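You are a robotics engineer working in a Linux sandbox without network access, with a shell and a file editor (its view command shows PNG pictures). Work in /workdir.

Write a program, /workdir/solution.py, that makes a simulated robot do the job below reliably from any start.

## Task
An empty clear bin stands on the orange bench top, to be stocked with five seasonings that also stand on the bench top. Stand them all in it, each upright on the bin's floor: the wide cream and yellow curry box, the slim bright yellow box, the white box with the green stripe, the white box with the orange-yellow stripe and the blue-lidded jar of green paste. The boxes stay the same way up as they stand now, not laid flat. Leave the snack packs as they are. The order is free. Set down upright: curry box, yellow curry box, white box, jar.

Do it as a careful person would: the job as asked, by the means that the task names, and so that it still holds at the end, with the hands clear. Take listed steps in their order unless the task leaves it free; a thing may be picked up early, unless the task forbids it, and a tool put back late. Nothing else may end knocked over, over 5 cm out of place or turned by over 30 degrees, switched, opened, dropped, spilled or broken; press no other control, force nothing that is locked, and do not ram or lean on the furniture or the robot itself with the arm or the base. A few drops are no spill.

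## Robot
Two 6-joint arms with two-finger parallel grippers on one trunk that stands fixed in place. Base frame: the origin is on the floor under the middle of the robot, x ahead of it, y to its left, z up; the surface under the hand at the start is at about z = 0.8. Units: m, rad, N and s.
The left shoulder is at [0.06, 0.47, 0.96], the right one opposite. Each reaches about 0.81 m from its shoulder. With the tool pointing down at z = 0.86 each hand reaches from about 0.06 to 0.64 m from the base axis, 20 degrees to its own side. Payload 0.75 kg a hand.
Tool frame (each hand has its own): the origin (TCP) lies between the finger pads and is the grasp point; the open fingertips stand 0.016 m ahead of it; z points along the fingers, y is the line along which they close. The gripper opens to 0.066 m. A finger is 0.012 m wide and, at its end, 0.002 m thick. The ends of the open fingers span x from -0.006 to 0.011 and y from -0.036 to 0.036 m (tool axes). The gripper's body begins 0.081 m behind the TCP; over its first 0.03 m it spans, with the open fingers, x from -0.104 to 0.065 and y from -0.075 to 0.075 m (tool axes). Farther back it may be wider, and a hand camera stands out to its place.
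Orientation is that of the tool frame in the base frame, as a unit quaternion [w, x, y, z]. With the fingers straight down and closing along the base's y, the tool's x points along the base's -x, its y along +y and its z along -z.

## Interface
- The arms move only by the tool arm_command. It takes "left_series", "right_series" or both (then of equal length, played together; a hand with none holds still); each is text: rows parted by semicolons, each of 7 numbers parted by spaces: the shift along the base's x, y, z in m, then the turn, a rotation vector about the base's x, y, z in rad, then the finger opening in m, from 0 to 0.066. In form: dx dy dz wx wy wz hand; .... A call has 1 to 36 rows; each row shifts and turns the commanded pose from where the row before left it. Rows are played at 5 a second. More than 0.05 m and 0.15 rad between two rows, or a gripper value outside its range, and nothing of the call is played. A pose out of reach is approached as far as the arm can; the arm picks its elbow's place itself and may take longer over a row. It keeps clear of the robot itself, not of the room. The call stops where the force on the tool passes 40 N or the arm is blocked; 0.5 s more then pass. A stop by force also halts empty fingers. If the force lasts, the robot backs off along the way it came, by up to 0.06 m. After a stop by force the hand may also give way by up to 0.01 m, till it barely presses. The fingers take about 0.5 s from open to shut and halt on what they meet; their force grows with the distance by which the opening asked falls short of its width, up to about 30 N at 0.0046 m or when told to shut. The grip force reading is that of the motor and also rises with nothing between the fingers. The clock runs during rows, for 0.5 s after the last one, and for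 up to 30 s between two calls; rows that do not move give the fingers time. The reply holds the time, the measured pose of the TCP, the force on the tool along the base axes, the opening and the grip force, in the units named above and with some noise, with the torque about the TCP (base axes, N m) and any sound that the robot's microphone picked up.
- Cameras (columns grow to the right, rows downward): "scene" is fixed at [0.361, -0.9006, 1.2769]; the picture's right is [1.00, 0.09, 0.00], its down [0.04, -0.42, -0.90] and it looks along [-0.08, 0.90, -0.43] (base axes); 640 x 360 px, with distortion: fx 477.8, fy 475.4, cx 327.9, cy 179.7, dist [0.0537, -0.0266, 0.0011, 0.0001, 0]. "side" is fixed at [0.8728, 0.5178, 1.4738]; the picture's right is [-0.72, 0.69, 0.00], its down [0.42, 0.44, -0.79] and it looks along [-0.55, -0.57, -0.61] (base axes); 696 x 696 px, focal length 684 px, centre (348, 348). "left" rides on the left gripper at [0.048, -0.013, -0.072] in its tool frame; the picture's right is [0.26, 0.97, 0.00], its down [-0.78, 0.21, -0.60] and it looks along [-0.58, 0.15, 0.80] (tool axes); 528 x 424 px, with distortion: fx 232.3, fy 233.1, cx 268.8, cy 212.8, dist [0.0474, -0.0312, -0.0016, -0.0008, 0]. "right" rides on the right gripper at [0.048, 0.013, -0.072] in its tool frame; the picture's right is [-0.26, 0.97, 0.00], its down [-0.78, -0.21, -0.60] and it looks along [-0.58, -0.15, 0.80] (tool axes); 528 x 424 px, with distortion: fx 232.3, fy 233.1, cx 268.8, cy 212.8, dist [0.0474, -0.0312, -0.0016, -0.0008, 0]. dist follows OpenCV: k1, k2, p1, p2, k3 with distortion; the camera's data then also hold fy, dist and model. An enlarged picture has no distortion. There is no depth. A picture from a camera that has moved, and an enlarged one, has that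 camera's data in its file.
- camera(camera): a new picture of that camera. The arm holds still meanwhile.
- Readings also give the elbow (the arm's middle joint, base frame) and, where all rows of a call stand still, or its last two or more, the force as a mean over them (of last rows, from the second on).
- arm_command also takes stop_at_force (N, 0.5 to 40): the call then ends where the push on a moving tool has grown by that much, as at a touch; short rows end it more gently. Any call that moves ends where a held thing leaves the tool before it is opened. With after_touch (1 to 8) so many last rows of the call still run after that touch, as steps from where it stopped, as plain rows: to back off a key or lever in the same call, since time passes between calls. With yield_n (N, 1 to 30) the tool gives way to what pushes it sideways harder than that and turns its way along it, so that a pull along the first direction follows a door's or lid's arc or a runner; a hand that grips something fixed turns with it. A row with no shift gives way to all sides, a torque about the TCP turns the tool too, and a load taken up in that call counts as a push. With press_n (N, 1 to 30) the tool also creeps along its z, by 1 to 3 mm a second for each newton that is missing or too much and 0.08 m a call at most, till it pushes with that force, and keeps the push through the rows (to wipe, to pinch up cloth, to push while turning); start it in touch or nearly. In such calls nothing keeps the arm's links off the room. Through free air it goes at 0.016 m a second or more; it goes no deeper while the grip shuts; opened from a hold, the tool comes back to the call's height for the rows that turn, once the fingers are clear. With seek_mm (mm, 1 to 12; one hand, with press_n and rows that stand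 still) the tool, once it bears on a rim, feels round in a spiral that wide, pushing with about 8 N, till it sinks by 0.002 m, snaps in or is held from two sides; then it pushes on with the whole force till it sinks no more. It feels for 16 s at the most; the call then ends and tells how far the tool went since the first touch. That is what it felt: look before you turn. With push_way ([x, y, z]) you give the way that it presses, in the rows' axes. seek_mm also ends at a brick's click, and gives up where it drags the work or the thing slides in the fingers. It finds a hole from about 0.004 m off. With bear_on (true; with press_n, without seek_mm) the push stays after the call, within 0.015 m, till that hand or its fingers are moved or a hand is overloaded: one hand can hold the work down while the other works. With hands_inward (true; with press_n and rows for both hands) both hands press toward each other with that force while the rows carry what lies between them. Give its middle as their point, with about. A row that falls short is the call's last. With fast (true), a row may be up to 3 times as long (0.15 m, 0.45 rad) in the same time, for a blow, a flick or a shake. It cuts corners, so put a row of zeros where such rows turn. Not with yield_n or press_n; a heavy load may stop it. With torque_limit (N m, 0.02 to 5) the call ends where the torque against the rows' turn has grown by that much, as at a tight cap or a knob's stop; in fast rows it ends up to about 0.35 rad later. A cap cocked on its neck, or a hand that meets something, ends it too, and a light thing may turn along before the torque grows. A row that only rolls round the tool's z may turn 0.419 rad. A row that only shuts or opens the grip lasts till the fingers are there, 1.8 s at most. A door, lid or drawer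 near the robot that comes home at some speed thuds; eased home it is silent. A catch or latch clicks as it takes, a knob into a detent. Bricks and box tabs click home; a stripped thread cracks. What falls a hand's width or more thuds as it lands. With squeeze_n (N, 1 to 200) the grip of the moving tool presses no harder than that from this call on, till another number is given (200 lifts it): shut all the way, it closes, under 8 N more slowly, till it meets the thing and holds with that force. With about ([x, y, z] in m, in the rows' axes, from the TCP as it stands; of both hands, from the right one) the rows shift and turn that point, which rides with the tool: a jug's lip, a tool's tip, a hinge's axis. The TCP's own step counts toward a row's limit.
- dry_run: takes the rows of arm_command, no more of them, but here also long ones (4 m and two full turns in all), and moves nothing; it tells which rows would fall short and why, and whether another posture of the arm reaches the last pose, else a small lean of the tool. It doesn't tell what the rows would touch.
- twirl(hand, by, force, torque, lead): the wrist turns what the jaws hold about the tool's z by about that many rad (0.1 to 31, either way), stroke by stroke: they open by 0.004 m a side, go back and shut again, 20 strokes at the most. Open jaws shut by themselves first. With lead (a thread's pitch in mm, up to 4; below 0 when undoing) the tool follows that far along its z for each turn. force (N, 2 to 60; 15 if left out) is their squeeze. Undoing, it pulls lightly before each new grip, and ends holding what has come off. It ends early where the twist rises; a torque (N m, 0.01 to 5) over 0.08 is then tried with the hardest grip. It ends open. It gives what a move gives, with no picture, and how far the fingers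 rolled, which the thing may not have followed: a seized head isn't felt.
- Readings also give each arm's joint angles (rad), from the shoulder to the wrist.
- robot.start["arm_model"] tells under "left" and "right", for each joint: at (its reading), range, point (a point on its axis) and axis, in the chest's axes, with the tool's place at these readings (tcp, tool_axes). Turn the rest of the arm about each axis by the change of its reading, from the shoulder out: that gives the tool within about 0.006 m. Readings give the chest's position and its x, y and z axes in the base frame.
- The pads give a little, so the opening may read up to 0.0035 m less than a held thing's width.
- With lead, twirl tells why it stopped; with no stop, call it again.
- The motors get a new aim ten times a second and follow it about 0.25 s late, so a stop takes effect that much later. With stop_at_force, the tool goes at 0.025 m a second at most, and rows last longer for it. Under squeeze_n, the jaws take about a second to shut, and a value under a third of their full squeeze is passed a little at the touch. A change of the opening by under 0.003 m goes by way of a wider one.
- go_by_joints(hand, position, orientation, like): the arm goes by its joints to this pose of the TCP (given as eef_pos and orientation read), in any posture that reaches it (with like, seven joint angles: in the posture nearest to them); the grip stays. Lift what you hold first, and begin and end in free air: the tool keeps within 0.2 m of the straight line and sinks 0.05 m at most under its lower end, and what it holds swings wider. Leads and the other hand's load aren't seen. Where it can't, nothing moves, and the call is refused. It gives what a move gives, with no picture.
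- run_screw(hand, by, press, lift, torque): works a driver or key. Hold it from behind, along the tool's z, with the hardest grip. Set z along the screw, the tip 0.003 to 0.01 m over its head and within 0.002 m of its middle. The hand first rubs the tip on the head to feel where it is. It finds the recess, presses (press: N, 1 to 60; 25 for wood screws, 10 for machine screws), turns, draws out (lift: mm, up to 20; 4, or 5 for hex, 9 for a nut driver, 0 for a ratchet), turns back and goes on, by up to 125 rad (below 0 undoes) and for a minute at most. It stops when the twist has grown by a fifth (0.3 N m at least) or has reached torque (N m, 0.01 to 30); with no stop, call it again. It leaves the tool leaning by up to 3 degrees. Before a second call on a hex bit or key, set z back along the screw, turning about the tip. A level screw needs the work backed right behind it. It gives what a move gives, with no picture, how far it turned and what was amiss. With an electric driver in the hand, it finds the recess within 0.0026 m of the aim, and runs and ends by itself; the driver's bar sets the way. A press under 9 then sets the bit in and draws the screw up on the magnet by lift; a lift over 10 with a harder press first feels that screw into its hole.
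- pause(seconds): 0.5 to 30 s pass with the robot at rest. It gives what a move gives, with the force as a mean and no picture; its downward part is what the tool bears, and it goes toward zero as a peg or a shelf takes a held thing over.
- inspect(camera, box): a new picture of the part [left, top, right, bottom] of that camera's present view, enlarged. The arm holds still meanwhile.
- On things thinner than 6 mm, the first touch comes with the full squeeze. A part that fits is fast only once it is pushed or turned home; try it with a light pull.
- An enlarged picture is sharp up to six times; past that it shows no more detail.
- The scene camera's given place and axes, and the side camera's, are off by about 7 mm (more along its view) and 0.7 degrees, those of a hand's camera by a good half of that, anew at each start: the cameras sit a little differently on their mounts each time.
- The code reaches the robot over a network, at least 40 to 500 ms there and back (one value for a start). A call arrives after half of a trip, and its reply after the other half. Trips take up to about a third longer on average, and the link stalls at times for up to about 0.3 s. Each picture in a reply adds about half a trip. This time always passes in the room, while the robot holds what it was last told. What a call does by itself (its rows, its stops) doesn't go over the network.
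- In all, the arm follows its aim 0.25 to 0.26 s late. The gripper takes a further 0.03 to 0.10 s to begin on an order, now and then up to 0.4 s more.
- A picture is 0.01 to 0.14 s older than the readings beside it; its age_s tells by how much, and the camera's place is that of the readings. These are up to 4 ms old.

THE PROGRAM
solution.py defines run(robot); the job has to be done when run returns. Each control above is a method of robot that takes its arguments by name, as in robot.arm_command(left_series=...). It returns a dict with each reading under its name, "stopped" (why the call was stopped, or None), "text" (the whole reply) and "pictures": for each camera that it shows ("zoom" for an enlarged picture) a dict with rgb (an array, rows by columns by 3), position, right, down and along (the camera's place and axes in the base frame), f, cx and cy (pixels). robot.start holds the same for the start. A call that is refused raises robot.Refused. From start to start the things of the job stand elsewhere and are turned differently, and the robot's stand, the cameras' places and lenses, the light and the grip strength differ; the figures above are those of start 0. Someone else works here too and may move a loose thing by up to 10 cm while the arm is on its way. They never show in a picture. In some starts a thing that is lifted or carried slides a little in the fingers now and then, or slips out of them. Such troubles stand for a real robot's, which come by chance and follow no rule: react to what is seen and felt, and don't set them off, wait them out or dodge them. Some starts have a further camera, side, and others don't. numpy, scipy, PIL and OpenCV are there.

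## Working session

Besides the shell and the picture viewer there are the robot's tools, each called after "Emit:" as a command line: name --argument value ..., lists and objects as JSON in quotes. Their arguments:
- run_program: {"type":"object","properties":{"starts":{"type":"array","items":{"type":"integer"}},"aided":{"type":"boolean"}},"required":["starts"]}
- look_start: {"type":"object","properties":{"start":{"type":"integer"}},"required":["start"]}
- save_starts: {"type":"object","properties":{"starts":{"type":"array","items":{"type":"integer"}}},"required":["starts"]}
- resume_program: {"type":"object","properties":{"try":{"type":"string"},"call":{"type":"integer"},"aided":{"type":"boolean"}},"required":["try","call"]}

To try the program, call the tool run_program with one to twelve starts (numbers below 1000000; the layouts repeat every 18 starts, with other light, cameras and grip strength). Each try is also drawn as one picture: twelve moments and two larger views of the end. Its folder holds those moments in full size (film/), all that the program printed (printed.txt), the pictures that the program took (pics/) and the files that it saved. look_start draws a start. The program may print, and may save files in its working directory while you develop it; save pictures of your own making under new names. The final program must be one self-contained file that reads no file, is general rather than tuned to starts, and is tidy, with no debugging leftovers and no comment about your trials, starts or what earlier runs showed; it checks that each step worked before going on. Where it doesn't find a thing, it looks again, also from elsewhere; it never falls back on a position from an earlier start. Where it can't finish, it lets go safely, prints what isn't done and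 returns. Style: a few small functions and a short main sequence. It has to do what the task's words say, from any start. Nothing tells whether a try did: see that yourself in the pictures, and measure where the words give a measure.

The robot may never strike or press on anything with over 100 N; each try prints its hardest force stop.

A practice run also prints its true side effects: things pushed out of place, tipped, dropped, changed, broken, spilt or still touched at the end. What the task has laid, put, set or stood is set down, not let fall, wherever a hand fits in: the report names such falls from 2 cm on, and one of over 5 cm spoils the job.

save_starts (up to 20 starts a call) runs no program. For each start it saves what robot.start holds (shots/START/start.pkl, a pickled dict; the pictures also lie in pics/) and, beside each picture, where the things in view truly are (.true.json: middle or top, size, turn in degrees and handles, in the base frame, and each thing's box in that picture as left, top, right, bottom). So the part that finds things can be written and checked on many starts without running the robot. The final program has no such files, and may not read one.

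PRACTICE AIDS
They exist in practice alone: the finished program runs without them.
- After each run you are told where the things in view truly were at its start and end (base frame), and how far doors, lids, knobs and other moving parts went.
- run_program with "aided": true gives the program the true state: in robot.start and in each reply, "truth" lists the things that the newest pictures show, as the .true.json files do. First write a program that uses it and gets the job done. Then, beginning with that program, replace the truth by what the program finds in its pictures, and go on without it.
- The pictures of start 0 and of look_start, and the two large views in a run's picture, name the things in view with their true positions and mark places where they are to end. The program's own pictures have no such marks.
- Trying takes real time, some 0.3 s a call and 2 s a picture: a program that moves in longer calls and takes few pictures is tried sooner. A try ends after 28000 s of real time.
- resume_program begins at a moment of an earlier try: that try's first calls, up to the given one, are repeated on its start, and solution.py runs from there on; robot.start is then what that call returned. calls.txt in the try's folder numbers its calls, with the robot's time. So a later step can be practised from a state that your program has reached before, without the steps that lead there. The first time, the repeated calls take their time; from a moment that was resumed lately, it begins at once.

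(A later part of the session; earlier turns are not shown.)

View /workdir/dev/scenes0.png

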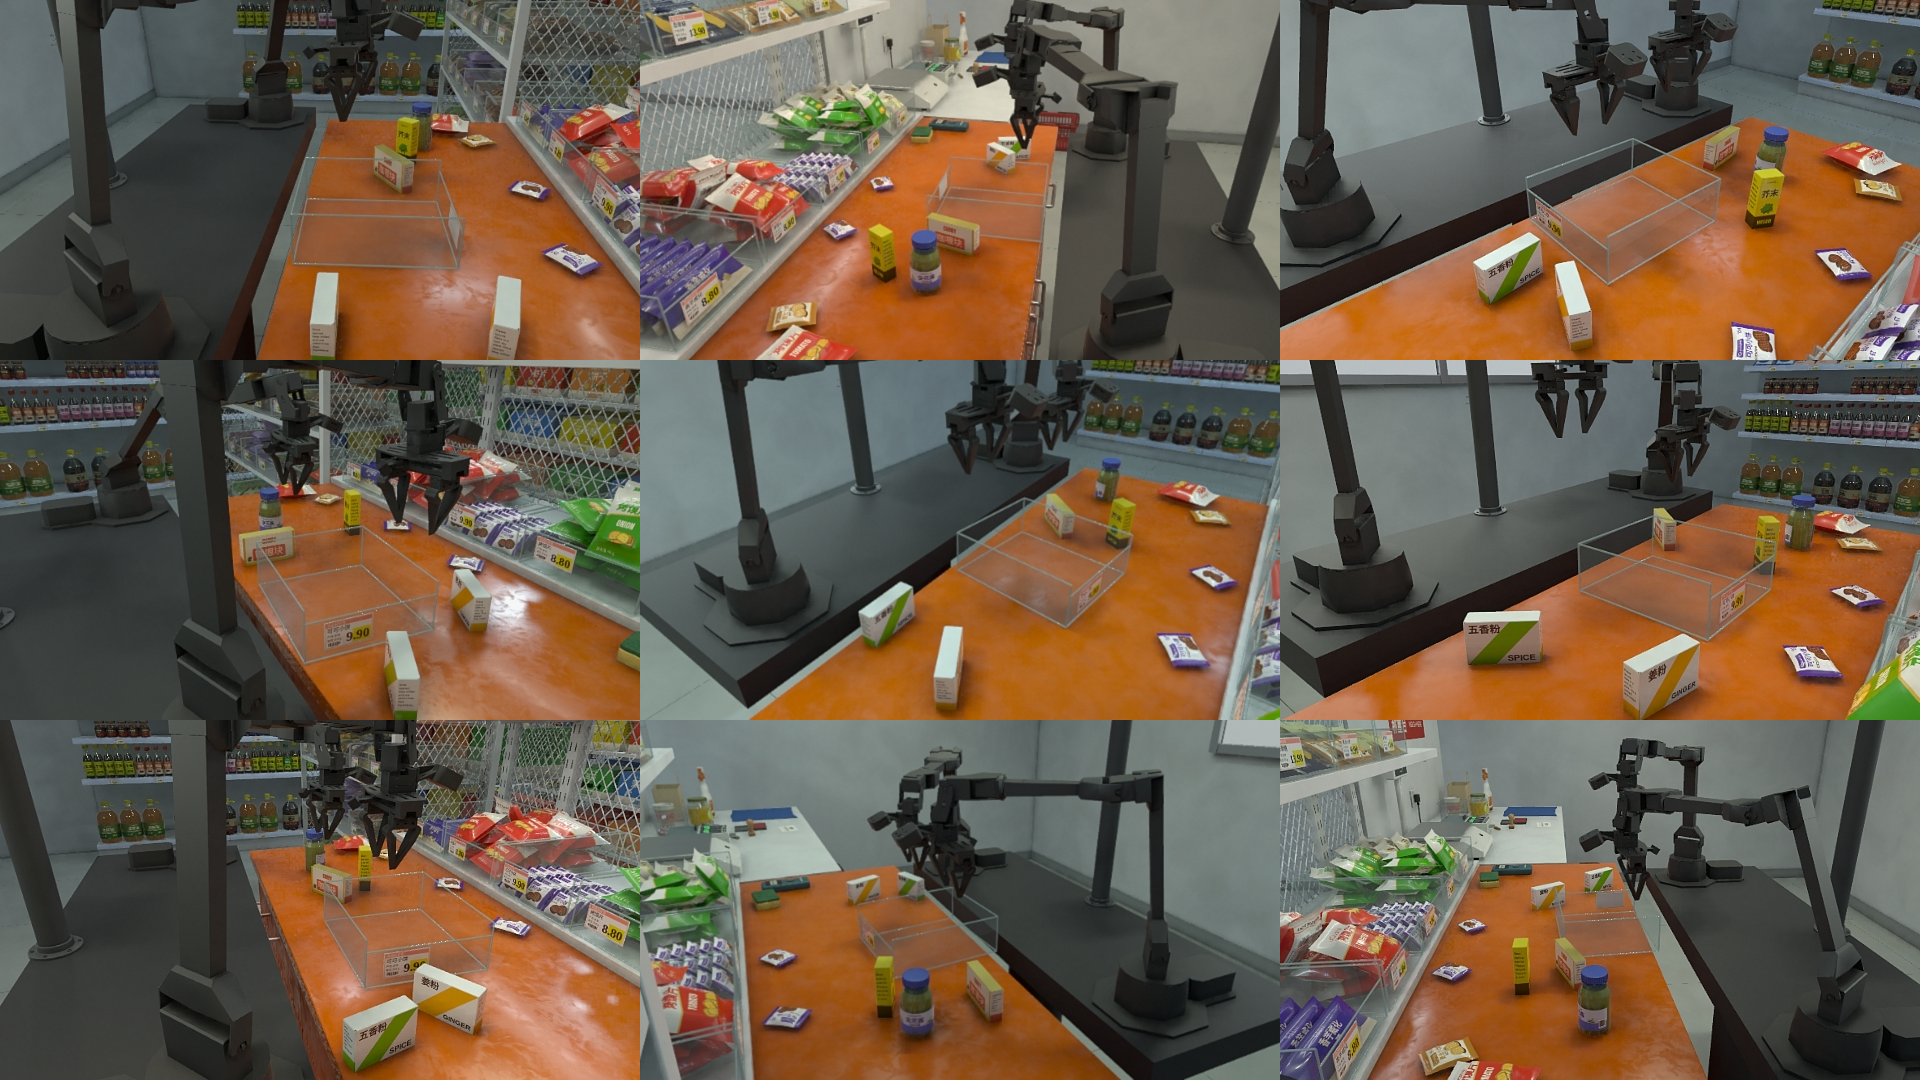

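View /workdir/dev/scenes1.png

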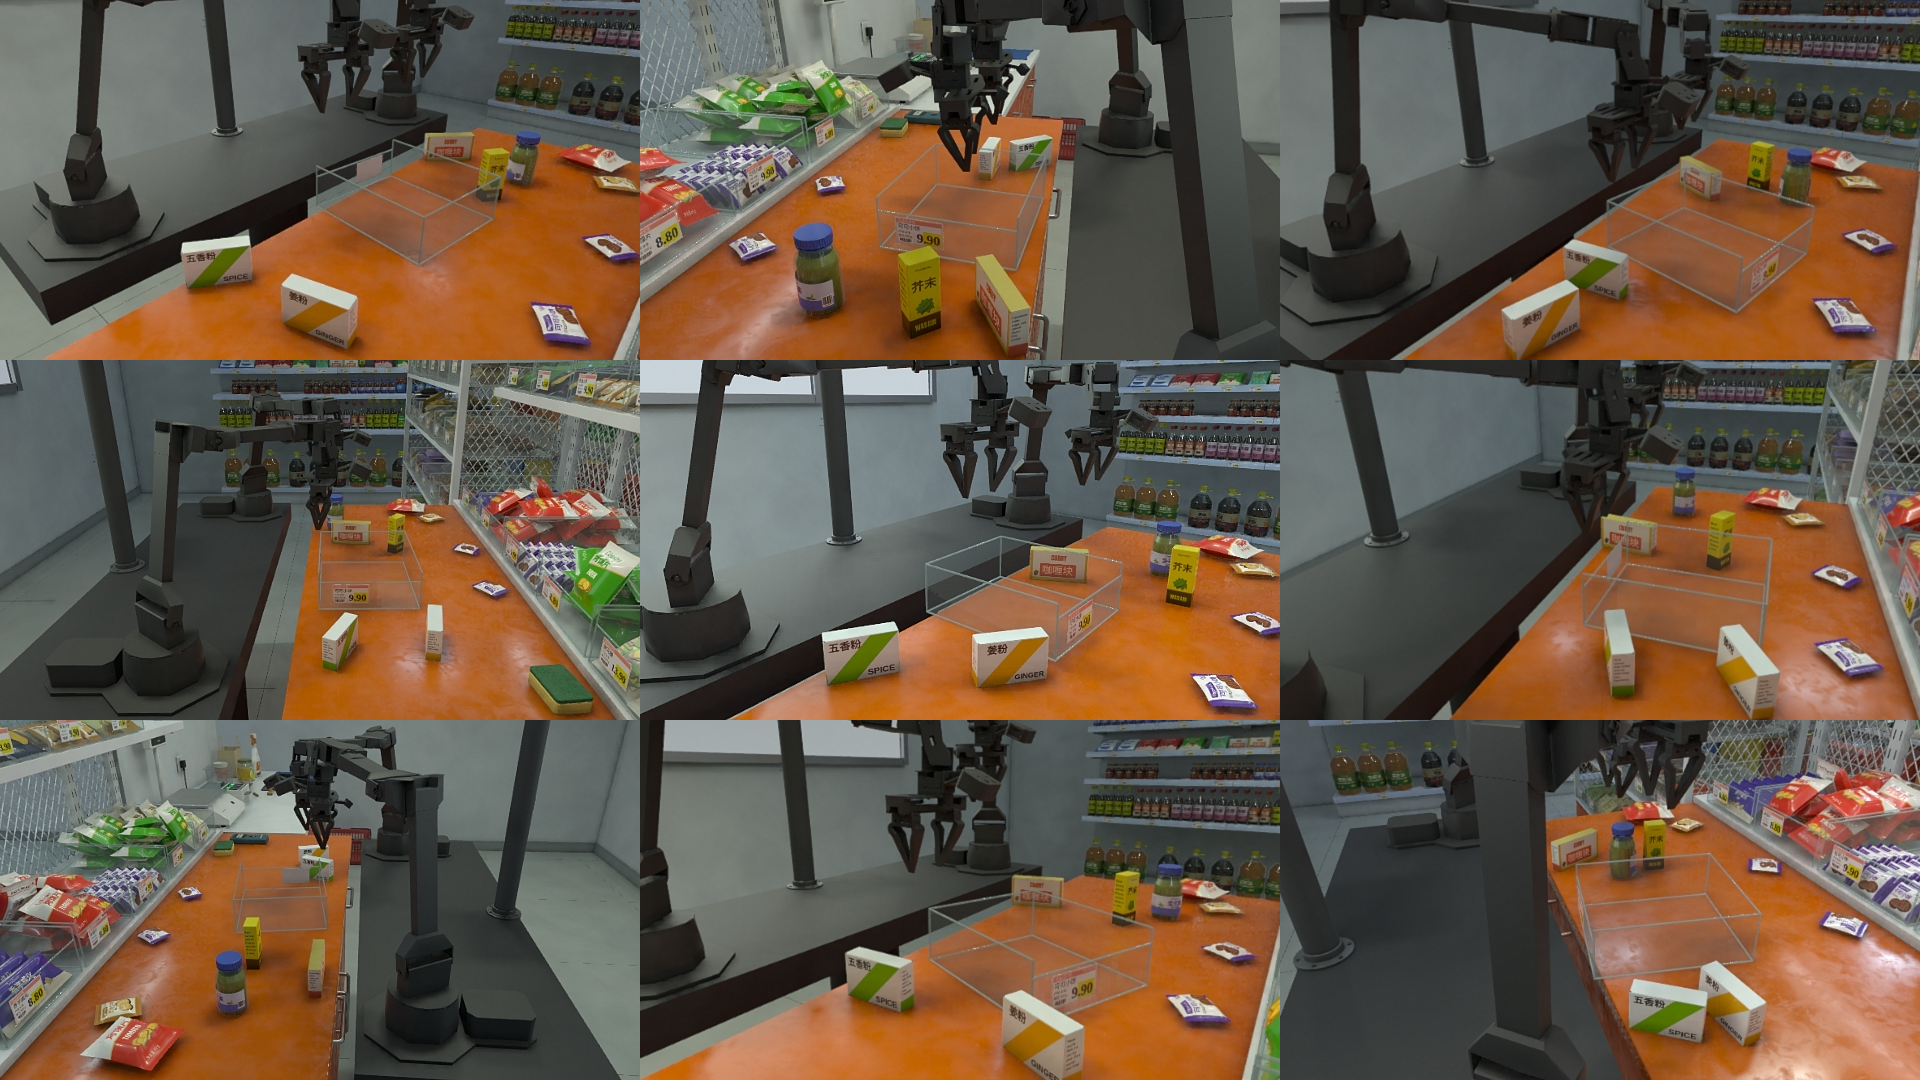

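```bash
cd /workdir; python3 - <<'E'
import cv2,numpy as np,os
ims=[cv2.resize(cv2.imread(f'shots/{s}/pics/000_side.png'),(464,464),interpolation=cv2.INTER_AREA) for s in range(12)]
cv2.imwrite('dev/sides.png',np.vstack([np.hstack(ims[r*4:r*4+4]) for r in range(3)]))
ims=[cv2.imread(f'shots/{s}/pics/000_{c}.png') for s in range(6) for c in ('right','left')]
cv2.imwrite('dev/hands.png',np.vstack([np.hstack(ims[r*4:r*4+4]) for r in range(3)]))
E
```

```text
(no output)
```

View /workdir/dev/sides.png

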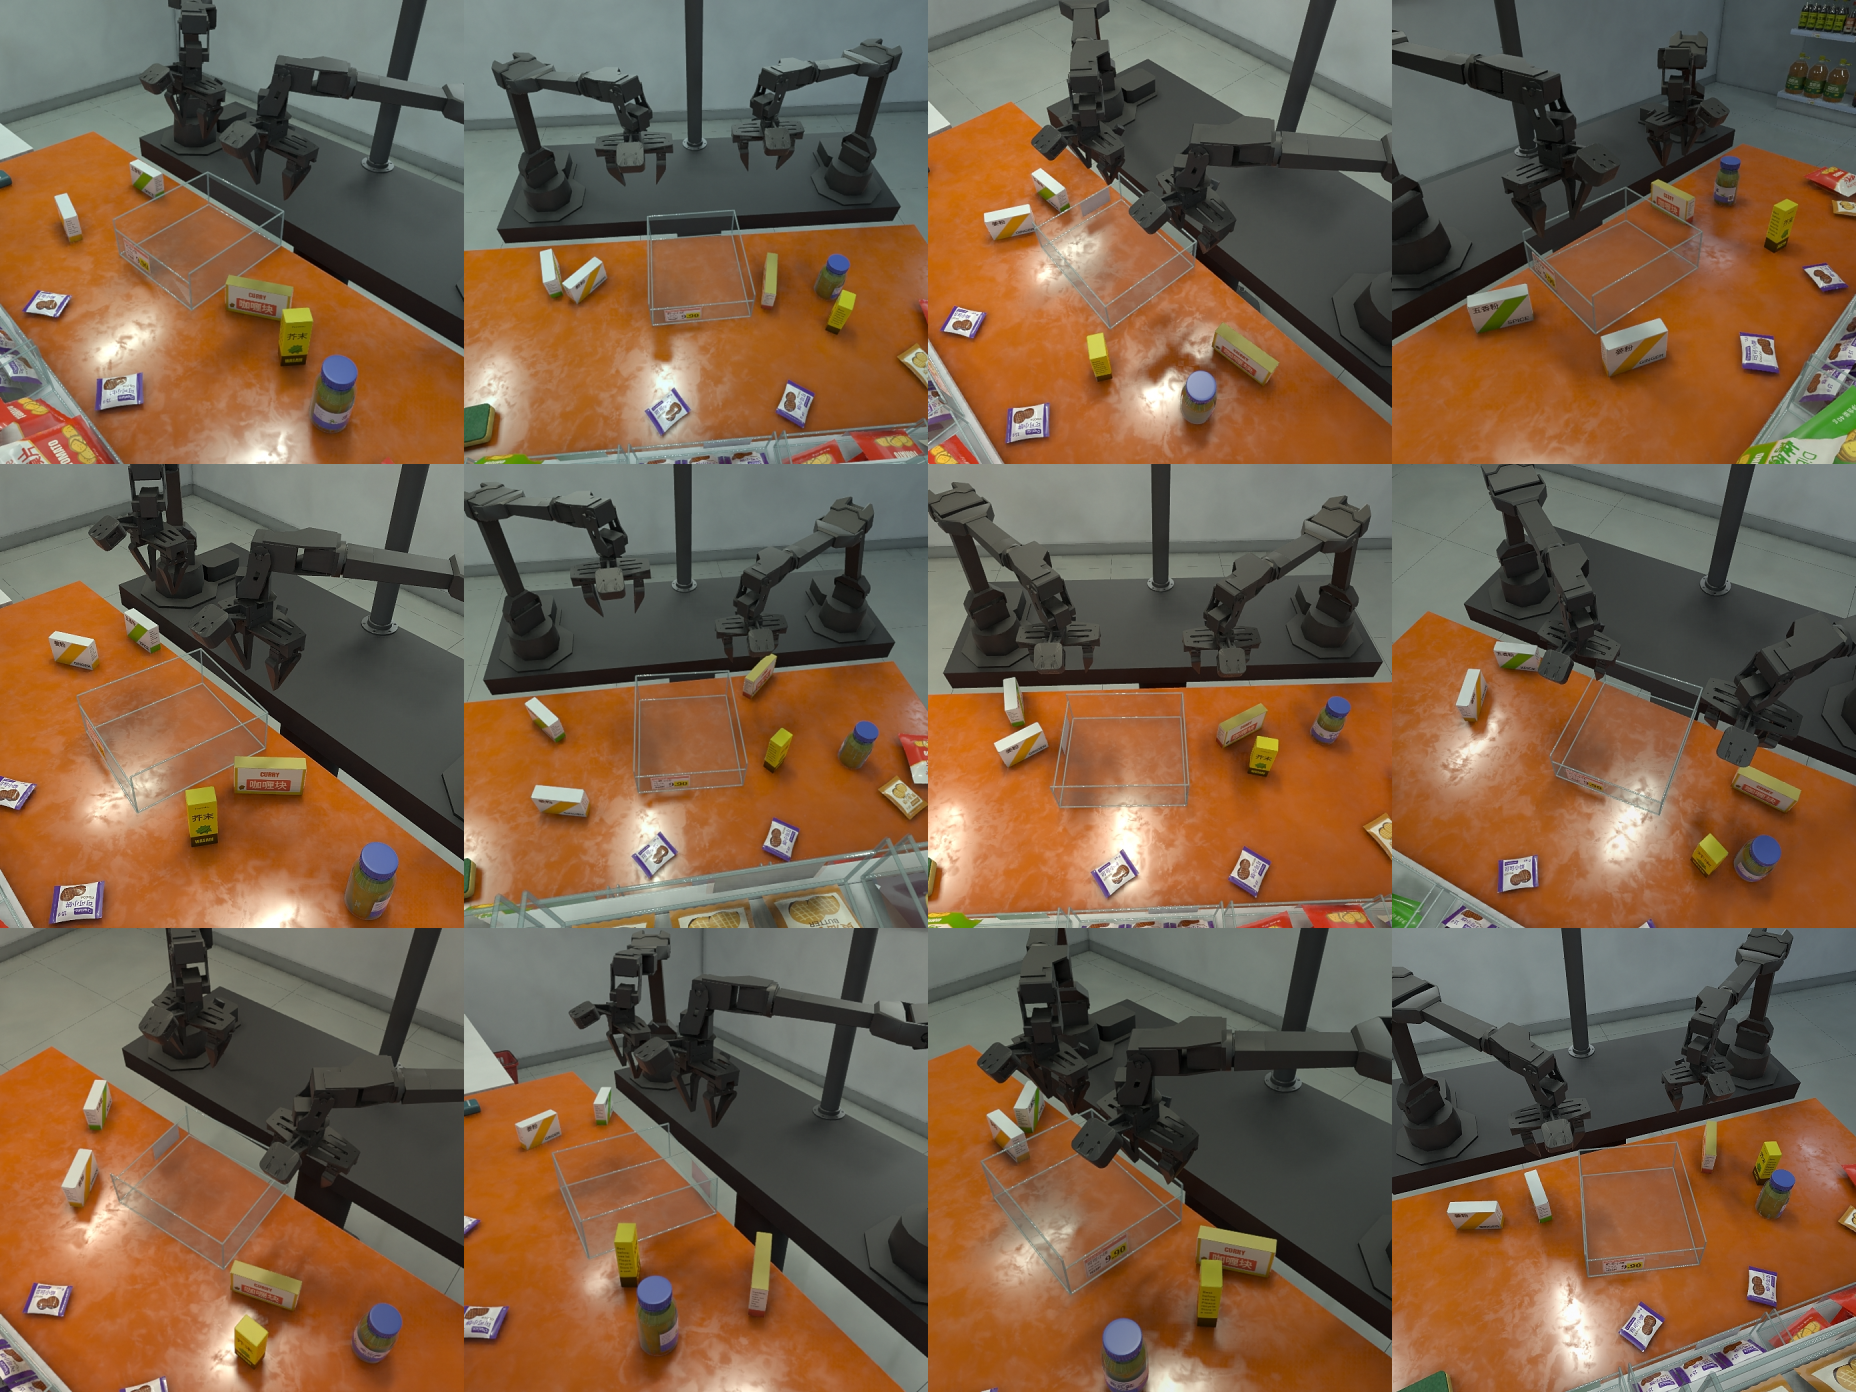

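View /workdir/dev/hands.png

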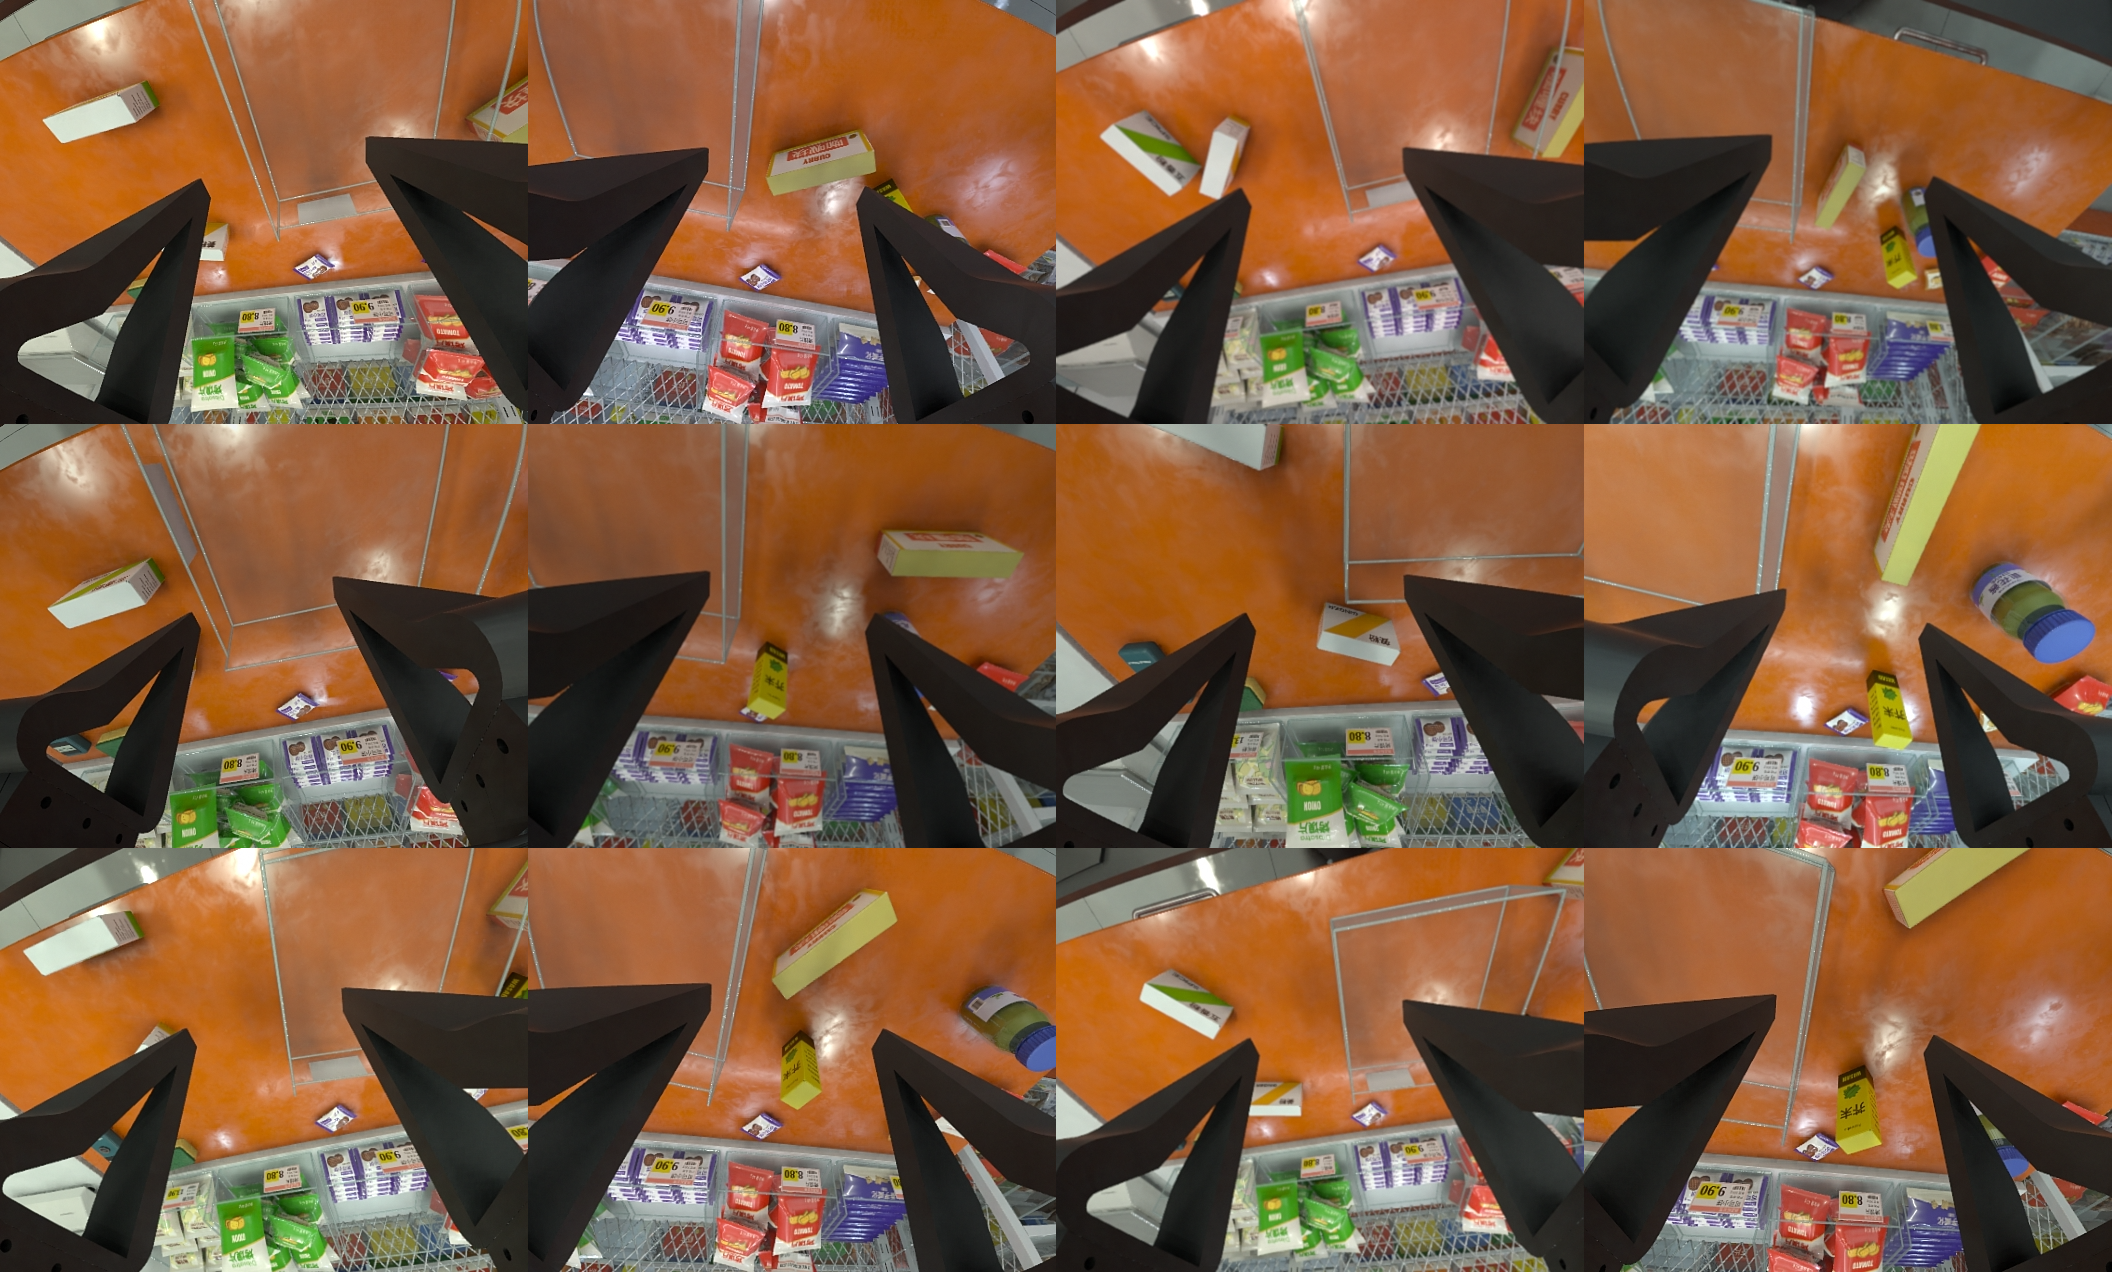

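Emit:
save_starts --starts '[18,19,20,21,22,23,24,25,26,27,28,29,30,31,32,33,34,35]'

```text
shots/18: start.pkl, pics/000_scene.true.json, pics/000_right.true.json, pics/000_left.true.json, pics/000_side.true.json
shots/19: start.pkl, pics/000_scene.true.json, pics/000_right.true.json, pics/000_left.true.json, pics/000_side.true.json
shots/20: start.pkl, pics/000_scene.true.json, pics/000_right.true.json, pics/000_left.true.json, pics/000_side.true.json
shots/21: start.pkl, pics/000_scene.true.json, pics/000_right.true.json, pics/000_left.true.json, pics/000_side.true.json
shots/22: start.pkl, pics/000_scene.true.json, pics/000_right.true.json, pics/000_left.true.json, pics/000_side.true.json
shots/23: start.pkl, pics/000_scene.true.json, pics/000_right.true.json, pics/000_left.true.json, pics/000_side.true.json
shots/24: start.pkl, pics/000_scene.true.json, pics/000_right.true.json, pics/000_left.true.json, pics/000_side.true.json
shots/25: start.pkl, pics/000_scene.true.json, pics/000_right.true.json, pics/000_left.true.json, pics/000_side.true.json
shots/26: start.pkl, pics/000_scene.true.json, pics/000_right.true.json, pics/000_left.true.json, pics/000_side.true.json
shots/27: start.pkl, pics/000_scene.true.json, pics/000_right.true.json, pics/000_left.true.json, pics/000_side.true.json
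shots/28: start.pkl, pics/000_scene.true.json, pics/000_right.true.json, pics/000_left.true.json, pics/000_side.true.json
shots/29: start.pkl, pics/000_scene.true.json, pics/000_right.true.json, pics/000_left.true.json, pics/000_side.true.json
shots/30: start.pkl, pics/000_scene.true.json, pics/000_right.true.json, pics/000_left.true.json, pics/000_side.true.json
shots/31: start.pkl, pics/000_scene.true.json, pics/000_right.true.json, pics/000_left.true.json, pics/000_side.true.json
shots/32: start.pkl, pics/000_scene.true.json, pics/000_right.true.json, pics/000_left.true.json, pics/000_side.true.json
shots/33: start.pkl, pics/000_scene.true.json, pics/000_right.true.json, pics/000_left.true.json, pics/000_side.true.json
shots/34: start.pkl, pics/000_scene.true.json, pics/000_right.true.json, pics/000_left.true.json, pics/000_side.true.json
shots/35: start.pkl, pics/000_scene.true.json, pics/000_right.true.json, pics/000_left.true.json, pics/000_side.true.json
```

```bash
cd /workdir; cat > dev/lay.py <<'E'
import json,glob,pickle,numpy as np,cv2
np.set_printoptions(precision=3,suppress=True)
for s in range(36):
    d=pickle.load(open(f'shots/{s}/start.pkl','rb'))
    T={}
    for f in glob.glob(f'shots/{s}/pics/*.true.json'):
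        for t in json.load(open(f))['things']:
            if 'centre' in t: T[t['name']]=t
    m=d['arm_model']
    L=np.array(m['left']['point'][1][:2]);R=np.array(m['right']['point'][1][:2])
    def dist(n,S): return round(float(np.linalg.norm(np.array(T[n]['centre'][:2])-S)),2)
    print(s,'side' in d['pictures'],L,R,T['empty bin']['centre'][:2],T['empty bin']['yaw'],'bin L/R',dist('empty bin',L),dist('empty bin',R),'L:',[dist(n,L) for n in('chive paste jar','curry box','wasabi box')],'R:',[dist(n,R) for n in('five-spice box','ginger powder box')], d['pictures']['left']['f'],d['pictures']['left']['cx'])
E
python3 dev/lay.py
```

```text
0 True [0.06 0.47] [ 0.06 -0.47] [0.367, -0.094] 92.0 bin L/R 0.64 0.49 L: [0.44, 0.49, 0.45] R: [0.26, 0.49] 232.3 268.8
1 True [0.06 0.47] [ 0.06 -0.47] [0.359, -0.038] 91.0 bin L/R 0.59 0.53 L: [0.42, 0.48, 0.51] R: [0.29, 0.35] 232.3 268.8
2 True [0.06 0.47] [ 0.06 -0.47] [0.356, -0.04] -2.0 bin L/R 0.59 0.52 L: [0.42, 0.31, 0.58] R: [0.35, 0.48] 232.3 268.8
3 True [0.06 0.47] [ 0.06 -0.47] [0.359, -0.183] -6.0 bin L/R 0.72 0.41 L: [0.41, 0.47, 0.62] R: [0.26, 0.51] 232.3 268.8
4 True [0.06 0.47] [ 0.06 -0.47] [0.394, -0.043] 83.0 bin L/R 0.61 0.54 L: [0.32, 0.41, 0.52] R: [0.22, 0.37] 232.3 268.8
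5 True [0.06 0.47] [ 0.06 -0.47] [0.423, -0.072] 87.0 bin L/R 0.65 0.54 L: [0.5, 0.38, 0.58] R: [0.28, 0.52] 232.3 268.8
6 True [0.06 0.47] [ 0.06 -0.47] [0.439, -0.108] -1.0 bin L/R 0.69 0.52 L: [0.34, 0.44, 0.5] R: [0.24, 0.38] 232.3 268.8
7 True [0.06 0.47] [ 0.06 -0.47] [0.344, -0.007] 95.0 bin L/R 0.56 0.54 L: [0.45, 0.32, 0.52] R: [0.24, 0.36] 232.3 268.8
8 True [0.06 0.47] [ 0.06 -0.47] [0.386, -0.112] 4.0 bin L/R 0.67 0.48 L: [0.41, 0.55, 0.61] R: [0.31, 0.5] 232.3 268.8
9 True [0.06 0.47] [ 0.06 -0.47] [0.404, 0.001] -96.0 bin L/R 0.58 0.58 L: [0.49, 0.3, 0.53] R: [0.26, 0.46] 232.3 268.8
10 True [0.06 0.47] [ 0.06 -0.47] [0.365, -0.042] 176.0 bin L/R 0.6 0.53 L: [0.51, 0.31, 0.37] R: [0.25, 0.36] 232.3 268.8
11 True [0.06 0.47] [ 0.06 -0.47] [0.455, -0.047] 78.0 bin L/R 0.65 0.58 L: [0.52, 0.38, 0.43] R: [0.36, 0.31] 232.3 268.8
12 True [0.06 0.47] [ 0.06 -0.47] [0.435, -0.031] 1.0 bin L/R 0.63 0.58 L: [0.3, 0.4, 0.55] R: [0.33, 0.52] 232.3 268.8
13 True [0.06 0.47] [ 0.06 -0.47] [0.345, -0.014] 89.0 bin L/R 0.56 0.54 L: [0.44, 0.39, 0.57] R: [0.25, 0.46] 232.3 268.8
14 True [0.06 0.47] [ 0.06 -0.47] [0.44, 0.002] -90.0 bin L/R 0.6 0.61 L: [0.29, 0.35, 0.51] R: [0.42, 0.58] 232.3 268.8
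15 True [0.06 0.47] [ 0.06 -0.47] [0.403, -0.055] 9.0 bin L/R 0.63 0.54 L: [0.37, 0.27, 0.42] R: [0.32, 0.29] 232.3 268.8
16 True [0.06 0.47] [ 0.06 -0.47] [0.496, -0.079] 68.0 bin L/R 0.7 0.59 L: [0.55, 0.31, 0.52] R: [0.34, 0.59] 232.3 268.8
17 True [0.06 0.47] [ 0.06 -0.47] [0.362, -0.071] -99.0 bin L/R 0.62 0.5 L: [0.43, 0.31, 0.49] R: [0.27, 0.34] 232.3 268.8
18 True [0.06 0.47] [ 0.06 -0.47] [0.367, -0.094] 92.0 bin L/R 0.64 0.49 L: [0.44, 0.49, 0.45] R: [0.26, 0.49] 232.3 268.8
19 True [0.06 0.47] [ 0.06 -0.47] [0.359, -0.038] 91.0 bin L/R 0.59 0.53 L: [0.42, 0.48, 0.51] R: [0.29, 0.35] 232.3 268.8
20 True [0.06 0.47] [ 0.06 -0.47] [0.356, -0.04] -2.0 bin L/R 0.59 0.52 L: [0.42, 0.31, 0.58] R: [0.35, 0.48] 232.3 268.8
21 True [0.06 0.47] [ 0.06 -0.47] [0.359, -0.183] -6.0 bin L/R 0.72 0.41 L: [0.41, 0.47, 0.62] R: [0.26, 0.51] 232.3 268.8
22 True [0.06 0.47] [ 0.06 -0.47] [0.394, -0.043] 83.0 bin L/R 0.61 0.54 L: [0.32, 0.41, 0.52] R: [0.22, 0.37] 232.3 268.8
23 True [0.06 0.47] [ 0.06 -0.47] [0.423, -0.072] 87.0 bin L/R 0.65 0.54 L: [0.5, 0.38, 0.58] R: [0.28, 0.52] 232.3 268.8
24 True [0.06 0.47] [ 0.06 -0.47] [0.439, -0.108] -1.0 bin L/R 0.69 0.52 L: [0.34, 0.44, 0.5] R: [0.24, 0.38] 232.3 268.8
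25 True [0.06 0.47] [ 0.06 -0.47] [0.344, -0.007] 95.0 bin L/R 0.56 0.54 L: [0.45, 0.32, 0.52] R: [0.24, 0.36] 232.3 268.8
26 True [0.06 0.47] [ 0.06 -0.47] [0.386, -0.112] 4.0 bin L/R 0.67 0.48 L: [0.41, 0.55, 0.61] R: [0.31, 0.5] 232.3 268.8
27 True [0.06 0.47] [ 0.06 -0.47] [0.404, 0.001] -96.0 bin L/R 0.58 0.58 L: [0.49, 0.3, 0.53] R: [0.26, 0.46] 232.3 268.8
28 True [0.06 0.47] [ 0.06 -0.47] [0.365, -0.042] 176.0 bin L/R 0.6 0.53 L: [0.51, 0.31, 0.37] R: [0.25, 0.36] 232.3 268.8
29 True [0.06 0.47] [ 0.06 -0.47] [0.455, -0.047] 78.0 bin L/R 0.65 0.58 L: [0.52, 0.38, 0.43] R: [0.36, 0.31] 232.3 268.8
30 True [0.06 0.47] [ 0.06 -0.47] [0.435, -0.031] 1.0 bin L/R 0.63 0.58 L: [0.3, 0.4, 0.55] R: [0.33, 0.52] 232.3 268.8
31 True [0.06 0.47] [ 0.06 -0.47] [0.345, -0.014] 89.0 bin L/R 0.56 0.54 L: [0.44, 0.39, 0.57] R: [0.25, 0.46] 232.3 268.8
32 True [0.06 0.47] [ 0.06 -0.47] [0.44, 0.002] -90.0 bin L/R 0.6 0.61 L: [0.29, 0.35, 0.51] R: [0.42, 0.58] 232.3 268.8
33 True [0.06 0.47] [ 0.06 -0.47] [0.403, -0.055] 9.0 bin L/R 0.63 0.54 L: [0.37, 0.27, 0.42] R: [0.32, 0.29] 232.3 268.8
34 True [0.06 0.47] [ 0.06 -0.47] [0.496, -0.079] 68.0 bin L/R 0.7 0.59 L: [0.55, 0.31, 0.52] R: [0.34, 0.59] 232.3 268.8
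35 True [0.06 0.47] [ 0.06 -0.47] [0.362, -0.071] -99.0 bin L/R 0.62 0.5 L: [0.43, 0.31, 0.49] R: [0.27, 0.34] 232.3 268.8
```

```bash
cd /workdir; cat > solution.py <<'E'
import numpy as np, pickle, time, os
from scipy.spatial.transform import Rotation as Rot
LOG=[]
def pose(r,h):
    q=r[h+'_orientation']
    return np.array(r[h+'_eef_pos']),Rot.from_quat([q[1],q[2],q[3],q[0]])
def down(yaw,pitch):
    return Rot.from_euler('z',yaw,degrees=True)*Rot.from_euler('y',180-pitch,degrees=True)
def run(robot):
    print(os.getcwd(), [a for a in dir(robot) if not a.startswith('_')])
    cmd={h:pose(robot.start,h) for h in('left','right')}
    print(robot.start['truth'] if 'truth' in robot.start else None)
    def go(h,p,R,g=0.066,**k):
        p0,R0=cmd[h]; d=np.array(p)-p0; w=(R*R0.inv()).as_rotvec()
        n=int(max(np.linalg.norm(d)/0.04,np.linalg.norm(w)/0.13))+1
        row=' '.join('%.5f'%v for v in [*d/n,*w/n,g])
        t=time.time()
        r=robot.arm_command(**{h+'_series':';'.join([row]*n)},**k)
        cmd[h]=(np.array(p),R)
        pm,Rm=pose(r,h)
        print(h,n,'t',r['time'],'real %.1f'%(time.time()-t),'err',np.round(pm-p,4),np.round((Rm*R.inv()).as_rotvec(degrees=True),1),r[h+'_wrist_force'],r['stopped'],list(r['pictures']))
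        LOG.append(r)
        return r
    r=go('left',[0.35,0.3,1.1],down(0,0))
    print(r['text']); print(list(r))
    go('right',[0.35,-0.3,1.1],down(0,0))
    r=robot.pause(seconds=1); print(r['text'], list(r.get('pictures',[])))
    t=time.time(); r=robot.camera(camera='left'); print(r['text'],list(r),time.time()-t); LOG.append(r)
    t=time.time(); r=robot.inspect(camera='left',box=[132,0,396,212]); print(r['text'],{k:(v.shape if k=='rgb' else v) for k,v in r['pictures']['zoom'].items()},time.time()-t); LOG.append(r)
    r=robot.dry_run(left_series='0.1 -0.4 -0.1 0 0 0 0.066'); print(r)
    for h,s in(('left',1),('right',-1)):
        go(h,[0.40,s*0.3,1.1],down(0,-20))
        go(h,[0.40,s*0.2,1.1],down(-s*40,-20))
        go(h,[0.40,s*0.05,1.05],down(-s*50,0))
        go(h,[0.45,s*-0.02,1.05],down(-s*50,30))
        go(h,[0.45,s*-0.05,1.05],down(-s*50,45))
        go(h,[0.45,s*0.3,1.0],down(-s*50,0))
        go(h,[0.45,s*0.3,1.0],down(s*50,0))
        go(h,[0.3,s*0.4,1.1],down(0,0))
    pickle.dump(LOG,open('log.pkl','wb'))
E
```

```text
(no output)
```

Emit:
run_program --starts '[0]' --aided true

```text
start 0: the program ran to its end; ended at 36 s after 22 calls; force stops 0; side effects: none; picture: runs/003_start0/film.png
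truly, at the start (base frame, m): curry box middle [0.409, 0.122, 0.836], turned 121.0 degrees; empty bin top [0.367, -0.094, 0.804], turned 92.0 degrees; wasabi box middle [0.447, 0.24, 0.857], turned -39.0 degrees; five-spice box middle [0.305, -0.383, 0.835], turned -89.0 degrees; ginger powder box middle [0.541, -0.369, 0.835], turned 74.0 degrees; chive paste jar middle [0.488, 0.35, 0.861], turned -174.0 degrees; empty bin middle [0.367, -0.094, 0.85], turned 92.0 degrees; cocoa biscuit pack middle [0.704, 0.09, 0.81], turned -124.0 degrees
truly, at the end (base frame, m): curry box middle [0.409, 0.122, 0.836], turned 121.0 degrees; empty bin top [0.367, -0.094, 0.804], turned 92.0 degrees; wasabi box middle [0.447, 0.24, 0.857], turned -39.0 degrees; five-spice box middle [0.305, -0.383, 0.835], turned -89.0 degrees; ginger powder box middle [0.541, -0.369, 0.835], turned 74.0 degrees; chive paste jar middle [0.488, 0.35, 0.861], turned -174.0 degrees; tomato rusk bag middle [0.57, 0.49, 0.823], turned -102.0 degrees
truly, parts that move: right bench drawer slides from 0 (shut) to 380 (open) mm: 0 at the start, 0 to 0 on the way, 0 at the end
': -39.0, 'tilt': 0, 'foot_top_z': [0.8, 0.915]}, {'name': 'five-spice box', 'centre': [0.305, -0.383, 0.835], 'size': [0.105, 0.03, 0.07], 'yaw': -89.0, 'tilt': 0, 'foot_top_z': [0.8, 0.87]}, {'name': 'ginger powder box', 'centre': [0.541, -0.369, 0.835], 'size': [0.105, 0.03, 0.07], 'yaw': 74.0, 'tilt': 0, 'foot_top_z': [0.8, 0.87]}, {'name': 'chive paste jar', 'centre': [0.488, 0.35, 0.861], 'size': [0.062, 0.062, 0.122], 'yaw': -174.0, 'tilt': 0, 'foot_top_z': [0.8, 0.922]}, {'name': 'empty bin', 'centre': [0.367, -0.094, 0.85], 'size': [0.243, 0.28, 0.1], 'yaw': 92.0, 'tilt': 0, 'foot_top_z': [0.8, 0.9]}, {'name':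 'tomato rusk bag', 'centre': [0.57, 0.49, 0.823], 'size': [0.105, 0.14, 0.046], 'yaw': -102.0, 'tilt': 0, 'foot_top_z': [0.8, 0.846]}, {'name': 'butter biscuit pack', 'centre': [0.65, 0.39, 0.81], 'size': [0.066, 0.086, 0.021], 'yaw': -65.0, 'tilt': 0, 'foot_top_z': [0.8, 0.821]}], 'pictures': {}}
left 3 t 6.7 real 1.9 err [-0.0007  0.0012  0.0058] [-0.4 -0.4  0.3] [-15.6, 6.0, -10.2] None []
left 6 t 8.2 real 2.3 err [-0.0009  0.0517  0.0032] [-1.1  0.1 20.8] [-19.6, 12.2, -13.1] None []
left 4 t 9.6 real 2.2 err [-0.0021  0.0557  0.0003] [-4.7  6.1 19.3] [-15.7, 16.1, -9.2] None []
left 5 t 11.2 real 2.4 err [ 0.0015  0.0507 -0.0183] [-8.9 13.4 13.4] [18.5, -16.9, 5.5] None []
left 3 t 12.5 real 2.6 err [ 0.0016  0.0496 -0.02  ] [-10.7  15.5   8.4] [16.6, -15.7, 3.0] None []
left 9 t 14.9 real 3.9 err [-0.0015  0.0493 -0.0018] [-5.7  6.  19.2] [2.9, -0.5, 0.7] None []
left 14 t 18.3 real 5.4 err [-0.0006  0.0514 -0.0059] [-3.4 -4.7 18.6] [15.1, -4.2, 2.8] None []
left 7 t 20.4 real 3.9 err [0.0029 0.0511 0.0012] [-7.4 -0.6 19. ] [9.4, -0.7, 4.4] None []
right 3 t 21.6 real 1.8 err [-0.0006 -0.0015  0.0026] [ 0.1 -0.3 -0.6] [-17.3, -6.7, -11.4] None []
right 6 t 23.0 real 2.1 err [-0.0009 -0.0505  0.0007] [  0.8   0.3 -20. ] [-20.4, -13.3, -13.6] None []
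right 4 t 24.4 real 2.1 err [-0.0014 -0.0523 -0.0007] [  4.3   5.8 -18.5] [-18.3, -18.0, -9.1] None []
right 5 t 26.1 real 3.2 err [ 0.0028 -0.0469 -0.02  ] [  8.   12.8 -12.7] [19.5, 20.1, 6.3] None []
right 3 t 27.5 real 1.7 err [ 0.0037 -0.0475 -0.0222] [ 9.6 14.8 -8.1] [16.7, 17.8, 3.2] None []
right 9 t 29.9 real 3.5 err [ 0.0015 -0.0463 -0.0036] [  5.3   5.8 -18.1] [8.9, 3.5, 1.2] None []
right 14 t 33.5 real 5.4 err [ 0.0004 -0.0491 -0.0082] [  2.9  -4.4 -17.9] [15.3, 4.1, 1.2] None []
right 7 t 35.7 real 3.2 err [ 0.0031 -0.0483 -0.0005] [  6.9   0.  -18.2] [11.8, 1.6, 4.7] None []
```

```bash
cd /workdir; ls runs/003_start0 runs/003_start0/pics | head -40; cut -c1-420 runs/003_start0/printed.txt | head -90 | grep -v "^right_"; cut -c1-200 runs/003_start0/calls.txt | head -12
```

```text
runs/003_start0:
calls.txt
film
film.png
log.pkl
pics
printed.txt
solution.py

runs/003_start0/pics:
000_left.json
000_left.png
000_right.json
000_right.png
000_scene.json
000_scene.png
000_side.json
000_side.png
004_left.json
004_left.png
006_zoom.json
006_zoom.png
/workdir/runs/003_start0 ['Refused', 'start']
[{'name': 'curry box', 'centre': [0.409, 0.122, 0.836], 'size': [0.125, 0.027, 0.072], 'yaw': 121.0, 'tilt': 0, 'foot_top_z': [0.8, 0.872]}, {'name': 'empty bin', 'top': [0.367, -0.094, 0.804], 'size': [0.233, 0.27], 'yaw': 92.0}, {'name': 'wasabi box', 'centre': [0.447, 0.24, 0.857], 'size': [0.045, 0.03, 0.115], 'yaw': -39.0, 'tilt': 0, 'foot_top_z': [0.8, 0.915]}, {'name': 'five-spice box', 'centre': [0.305, -0.38
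left 6 t 1.9 real 2.9 err [ 0.0041 -0.0024 -0.0013] [-0.3  0.2 -0. ] [12.1, -7.1, 5.4] None []
time: 1.9
left_eef_pos: [0.3541, 0.2976, 1.0987]
left_orientation: [-0.002, 0.0, 1.0, -0.003]
left_wrist_force: [12.1, -7.1, 5.4]
left_wrist_torque: [-0.14, -0.38, 0.03]
left_finger_gap: 0.066
left_grasp_force: 0.0
left_joint angles: [0.527, -0.054, 0.0, 1.506, 0.005, 1.691, 0.527]
left_elbow: [0.0973, 0.4494, 1.2617]
left joints allow a turn about the tool's z of: [3.491, -2.443]
chest position: [-0.0, 0.0001, 0.96]
chest axes: [[1.0, 0.0, 0.0], [0.0, 1.0, 0.0], [0.0, 0.0, 1.0]]
['stopped', 'text', 'time', 'left_eef_pos', 'left_orientation', 'left_wrist_force', 'left_wrist_torque', 'left_finger_gap', 'left_grasp_force', 'left_joint angles', 'left_elbow', 'right_eef_pos', 'right_orientation', 'right_wrist_force', 'right_wrist_torque', 'right_finger_gap', 'right_grasp_force', 'right_joint angles', 'right_elbow', "left joints allow a turn about the tool's z of", 'chest position', 'chest axes', 
right 4 t 3.3 real 2.1 err [ 0.0037  0.0033 -0.0022] [-0.1  0.7  0.1] [13.5, 7.5, 6.6] None []
time: 5.0
left_eef_pos: [0.3535, 0.2991, 1.0983]
left_orientation: [-0.004, -0.001, 1.0, -0.004]
left_wrist_force: [9.0, -5.9, 3.2]
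left_mean force: [9.59, -6.35, 3.17]
left_wrist_torque: [-0.09, -0.37, 0.1]
left_finger_gap: 0.066
left_grasp_force: 0.1
left_joint angles: [0.522, -0.056, 0.0, 1.51, 0.01, 1.693, 0.524]
left_elbow: [0.0962, 0.4465, 1.2597]
chest position: [-0.0, 0.0001, 0.96]
chest axes: [[1.0, 0.0, 0.0], [0.0, 1.0, 0.0], [0.0, 0.0, 1.0]] []
taken ['stopped', 'text', 'taken', 'truth', 'pictures'] 2.192671537399292
2.02 times; it has an f, cx and cy of its own {'position': array([0.3058, 0.2879, 1.1716]), 'right': array([-0.2573,  0.9663, -0.0048]), 'down': array([0.7791, 0.2103, 0.5906]), 'along': array([ 0.5717,  0.1482, -0.807 ]), 'f': 470.0, 'cx': 273.0, 'cy': 423.8, 'age_s': 0.075, 'rgb': (425, 528, 3)} 1.640815258026123
{'stopped': None, 'text': 'left hand would fall short: row 1 (row 1: the arm is stretched; short by 0.166 m and 0.0 rad; no clear posture reaches the last pose from here)', 'left hand would fall short': 'row 1 (row 1: the arm is stretched; short by 0.166 m and 0.0 rad; no clear posture reaches the last pose from here)', 'truth': [{'name': 'curry box', 'centre': [0.409, 0.122, 0.836], 'size': [0.125, 0.027, 0.072], 'y
left 3 t 6.7 real 1.9 err [-0.0007  0.0012  0.0058] [-0.4 -0.4  0.3] [-15.6, 6.0, -10.2] None []
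left 6 t 8.2 real 2.3 err [-0.0009  0.0517  0.0032] [-1.1  0.1 20.8] [-19.6, 12.2, -13.1] None []
left 4 t 9.6 real 2.2 err [-0.0021  0.0557  0.0003] [-4.7  6.1 19.3] [-15.7, 16.1, -9.2] None []
left 5 t 11.2 real 2.4 err [ 0.0015  0.0507 -0.0183] [-8.9 13.4 13.4] [18.5, -16.9, 5.5] None []
left 3 t 12.5 real 2.6 err [ 0.0016  0.0496 -0.02  ] [-10.7  15.5   8.4] [16.6, -15.7, 3.0] None []
left 9 t 14.9 real 3.9 err [-0.0015  0.0493 -0.0018] [-5.7  6.  19.2] [2.9, -0.5, 0.7] None []
left 14 t 18.3 real 5.4 err [-0.0006  0.0514 -0.0059] [-3.4 -4.7 18.6] [15.1, -4.2, 2.8] None []
left 7 t 20.4 real 3.9 err [0.0029 0.0511 0.0012] [-7.4 -0.6 19. ] [9.4, -0.7, 4.4] None []
right 3 t 21.6 real 1.8 err [-0.0006 -0.0015  0.0026] [ 0.1 -0.3 -0.6] [-17.3, -6.7, -11.4] None []
right 6 t 23.0 real 2.1 err [-0.0009 -0.0505  0.0007] [  0.8   0.3 -20. ] [-20.4, -13.3, -13.6] None []
right 4 t 24.4 real 2.1 err [-0.0014 -0.0523 -0.0007] [  4.3   5.8 -18.5] [-18.3, -18.0, -9.1] None []
right 5 t 26.1 real 3.2 err [ 0.0028 -0.0469 -0.02  ] [  8.   12.8 -12.7] [19.5, 20.1, 6.3] None []
right 3 t 27.5 real 1.7 err [ 0.0037 -0.0475 -0.0222] [ 9.6 14.8 -8.1] [16.7, 17.8, 3.2] None []
right 9 t 29.9 real 3.5 err [ 0.0015 -0.0463 -0.0036] [  5.3   5.8 -18.1] [8.9, 3.5, 1.2] None []
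right 14 t 33.5 real 5.4 err [ 0.0004 -0.0491 -0.0082] [  2.9  -4.4 -17.9] [15.3, 4.1, 1.2] None []
right 7 t 35.7 real 3.2 err [ 0.0031 -0.0483 -0.0005] [  6.9   0.  -18.2] [11.8, 1.6, 4.7] None []
1 1.9 s arm_command
2 3.3 s arm_command
3 5.0 s pause
4 5.1 s camera
5 5.3 s inspect
6 5.5 s dry_run
7 6.7 s arm_command
8 8.2 s arm_command
9 9.6 s arm_command
10 11.2 s arm_command
11 12.5 s arm_command
12 14.9 s arm_command
```

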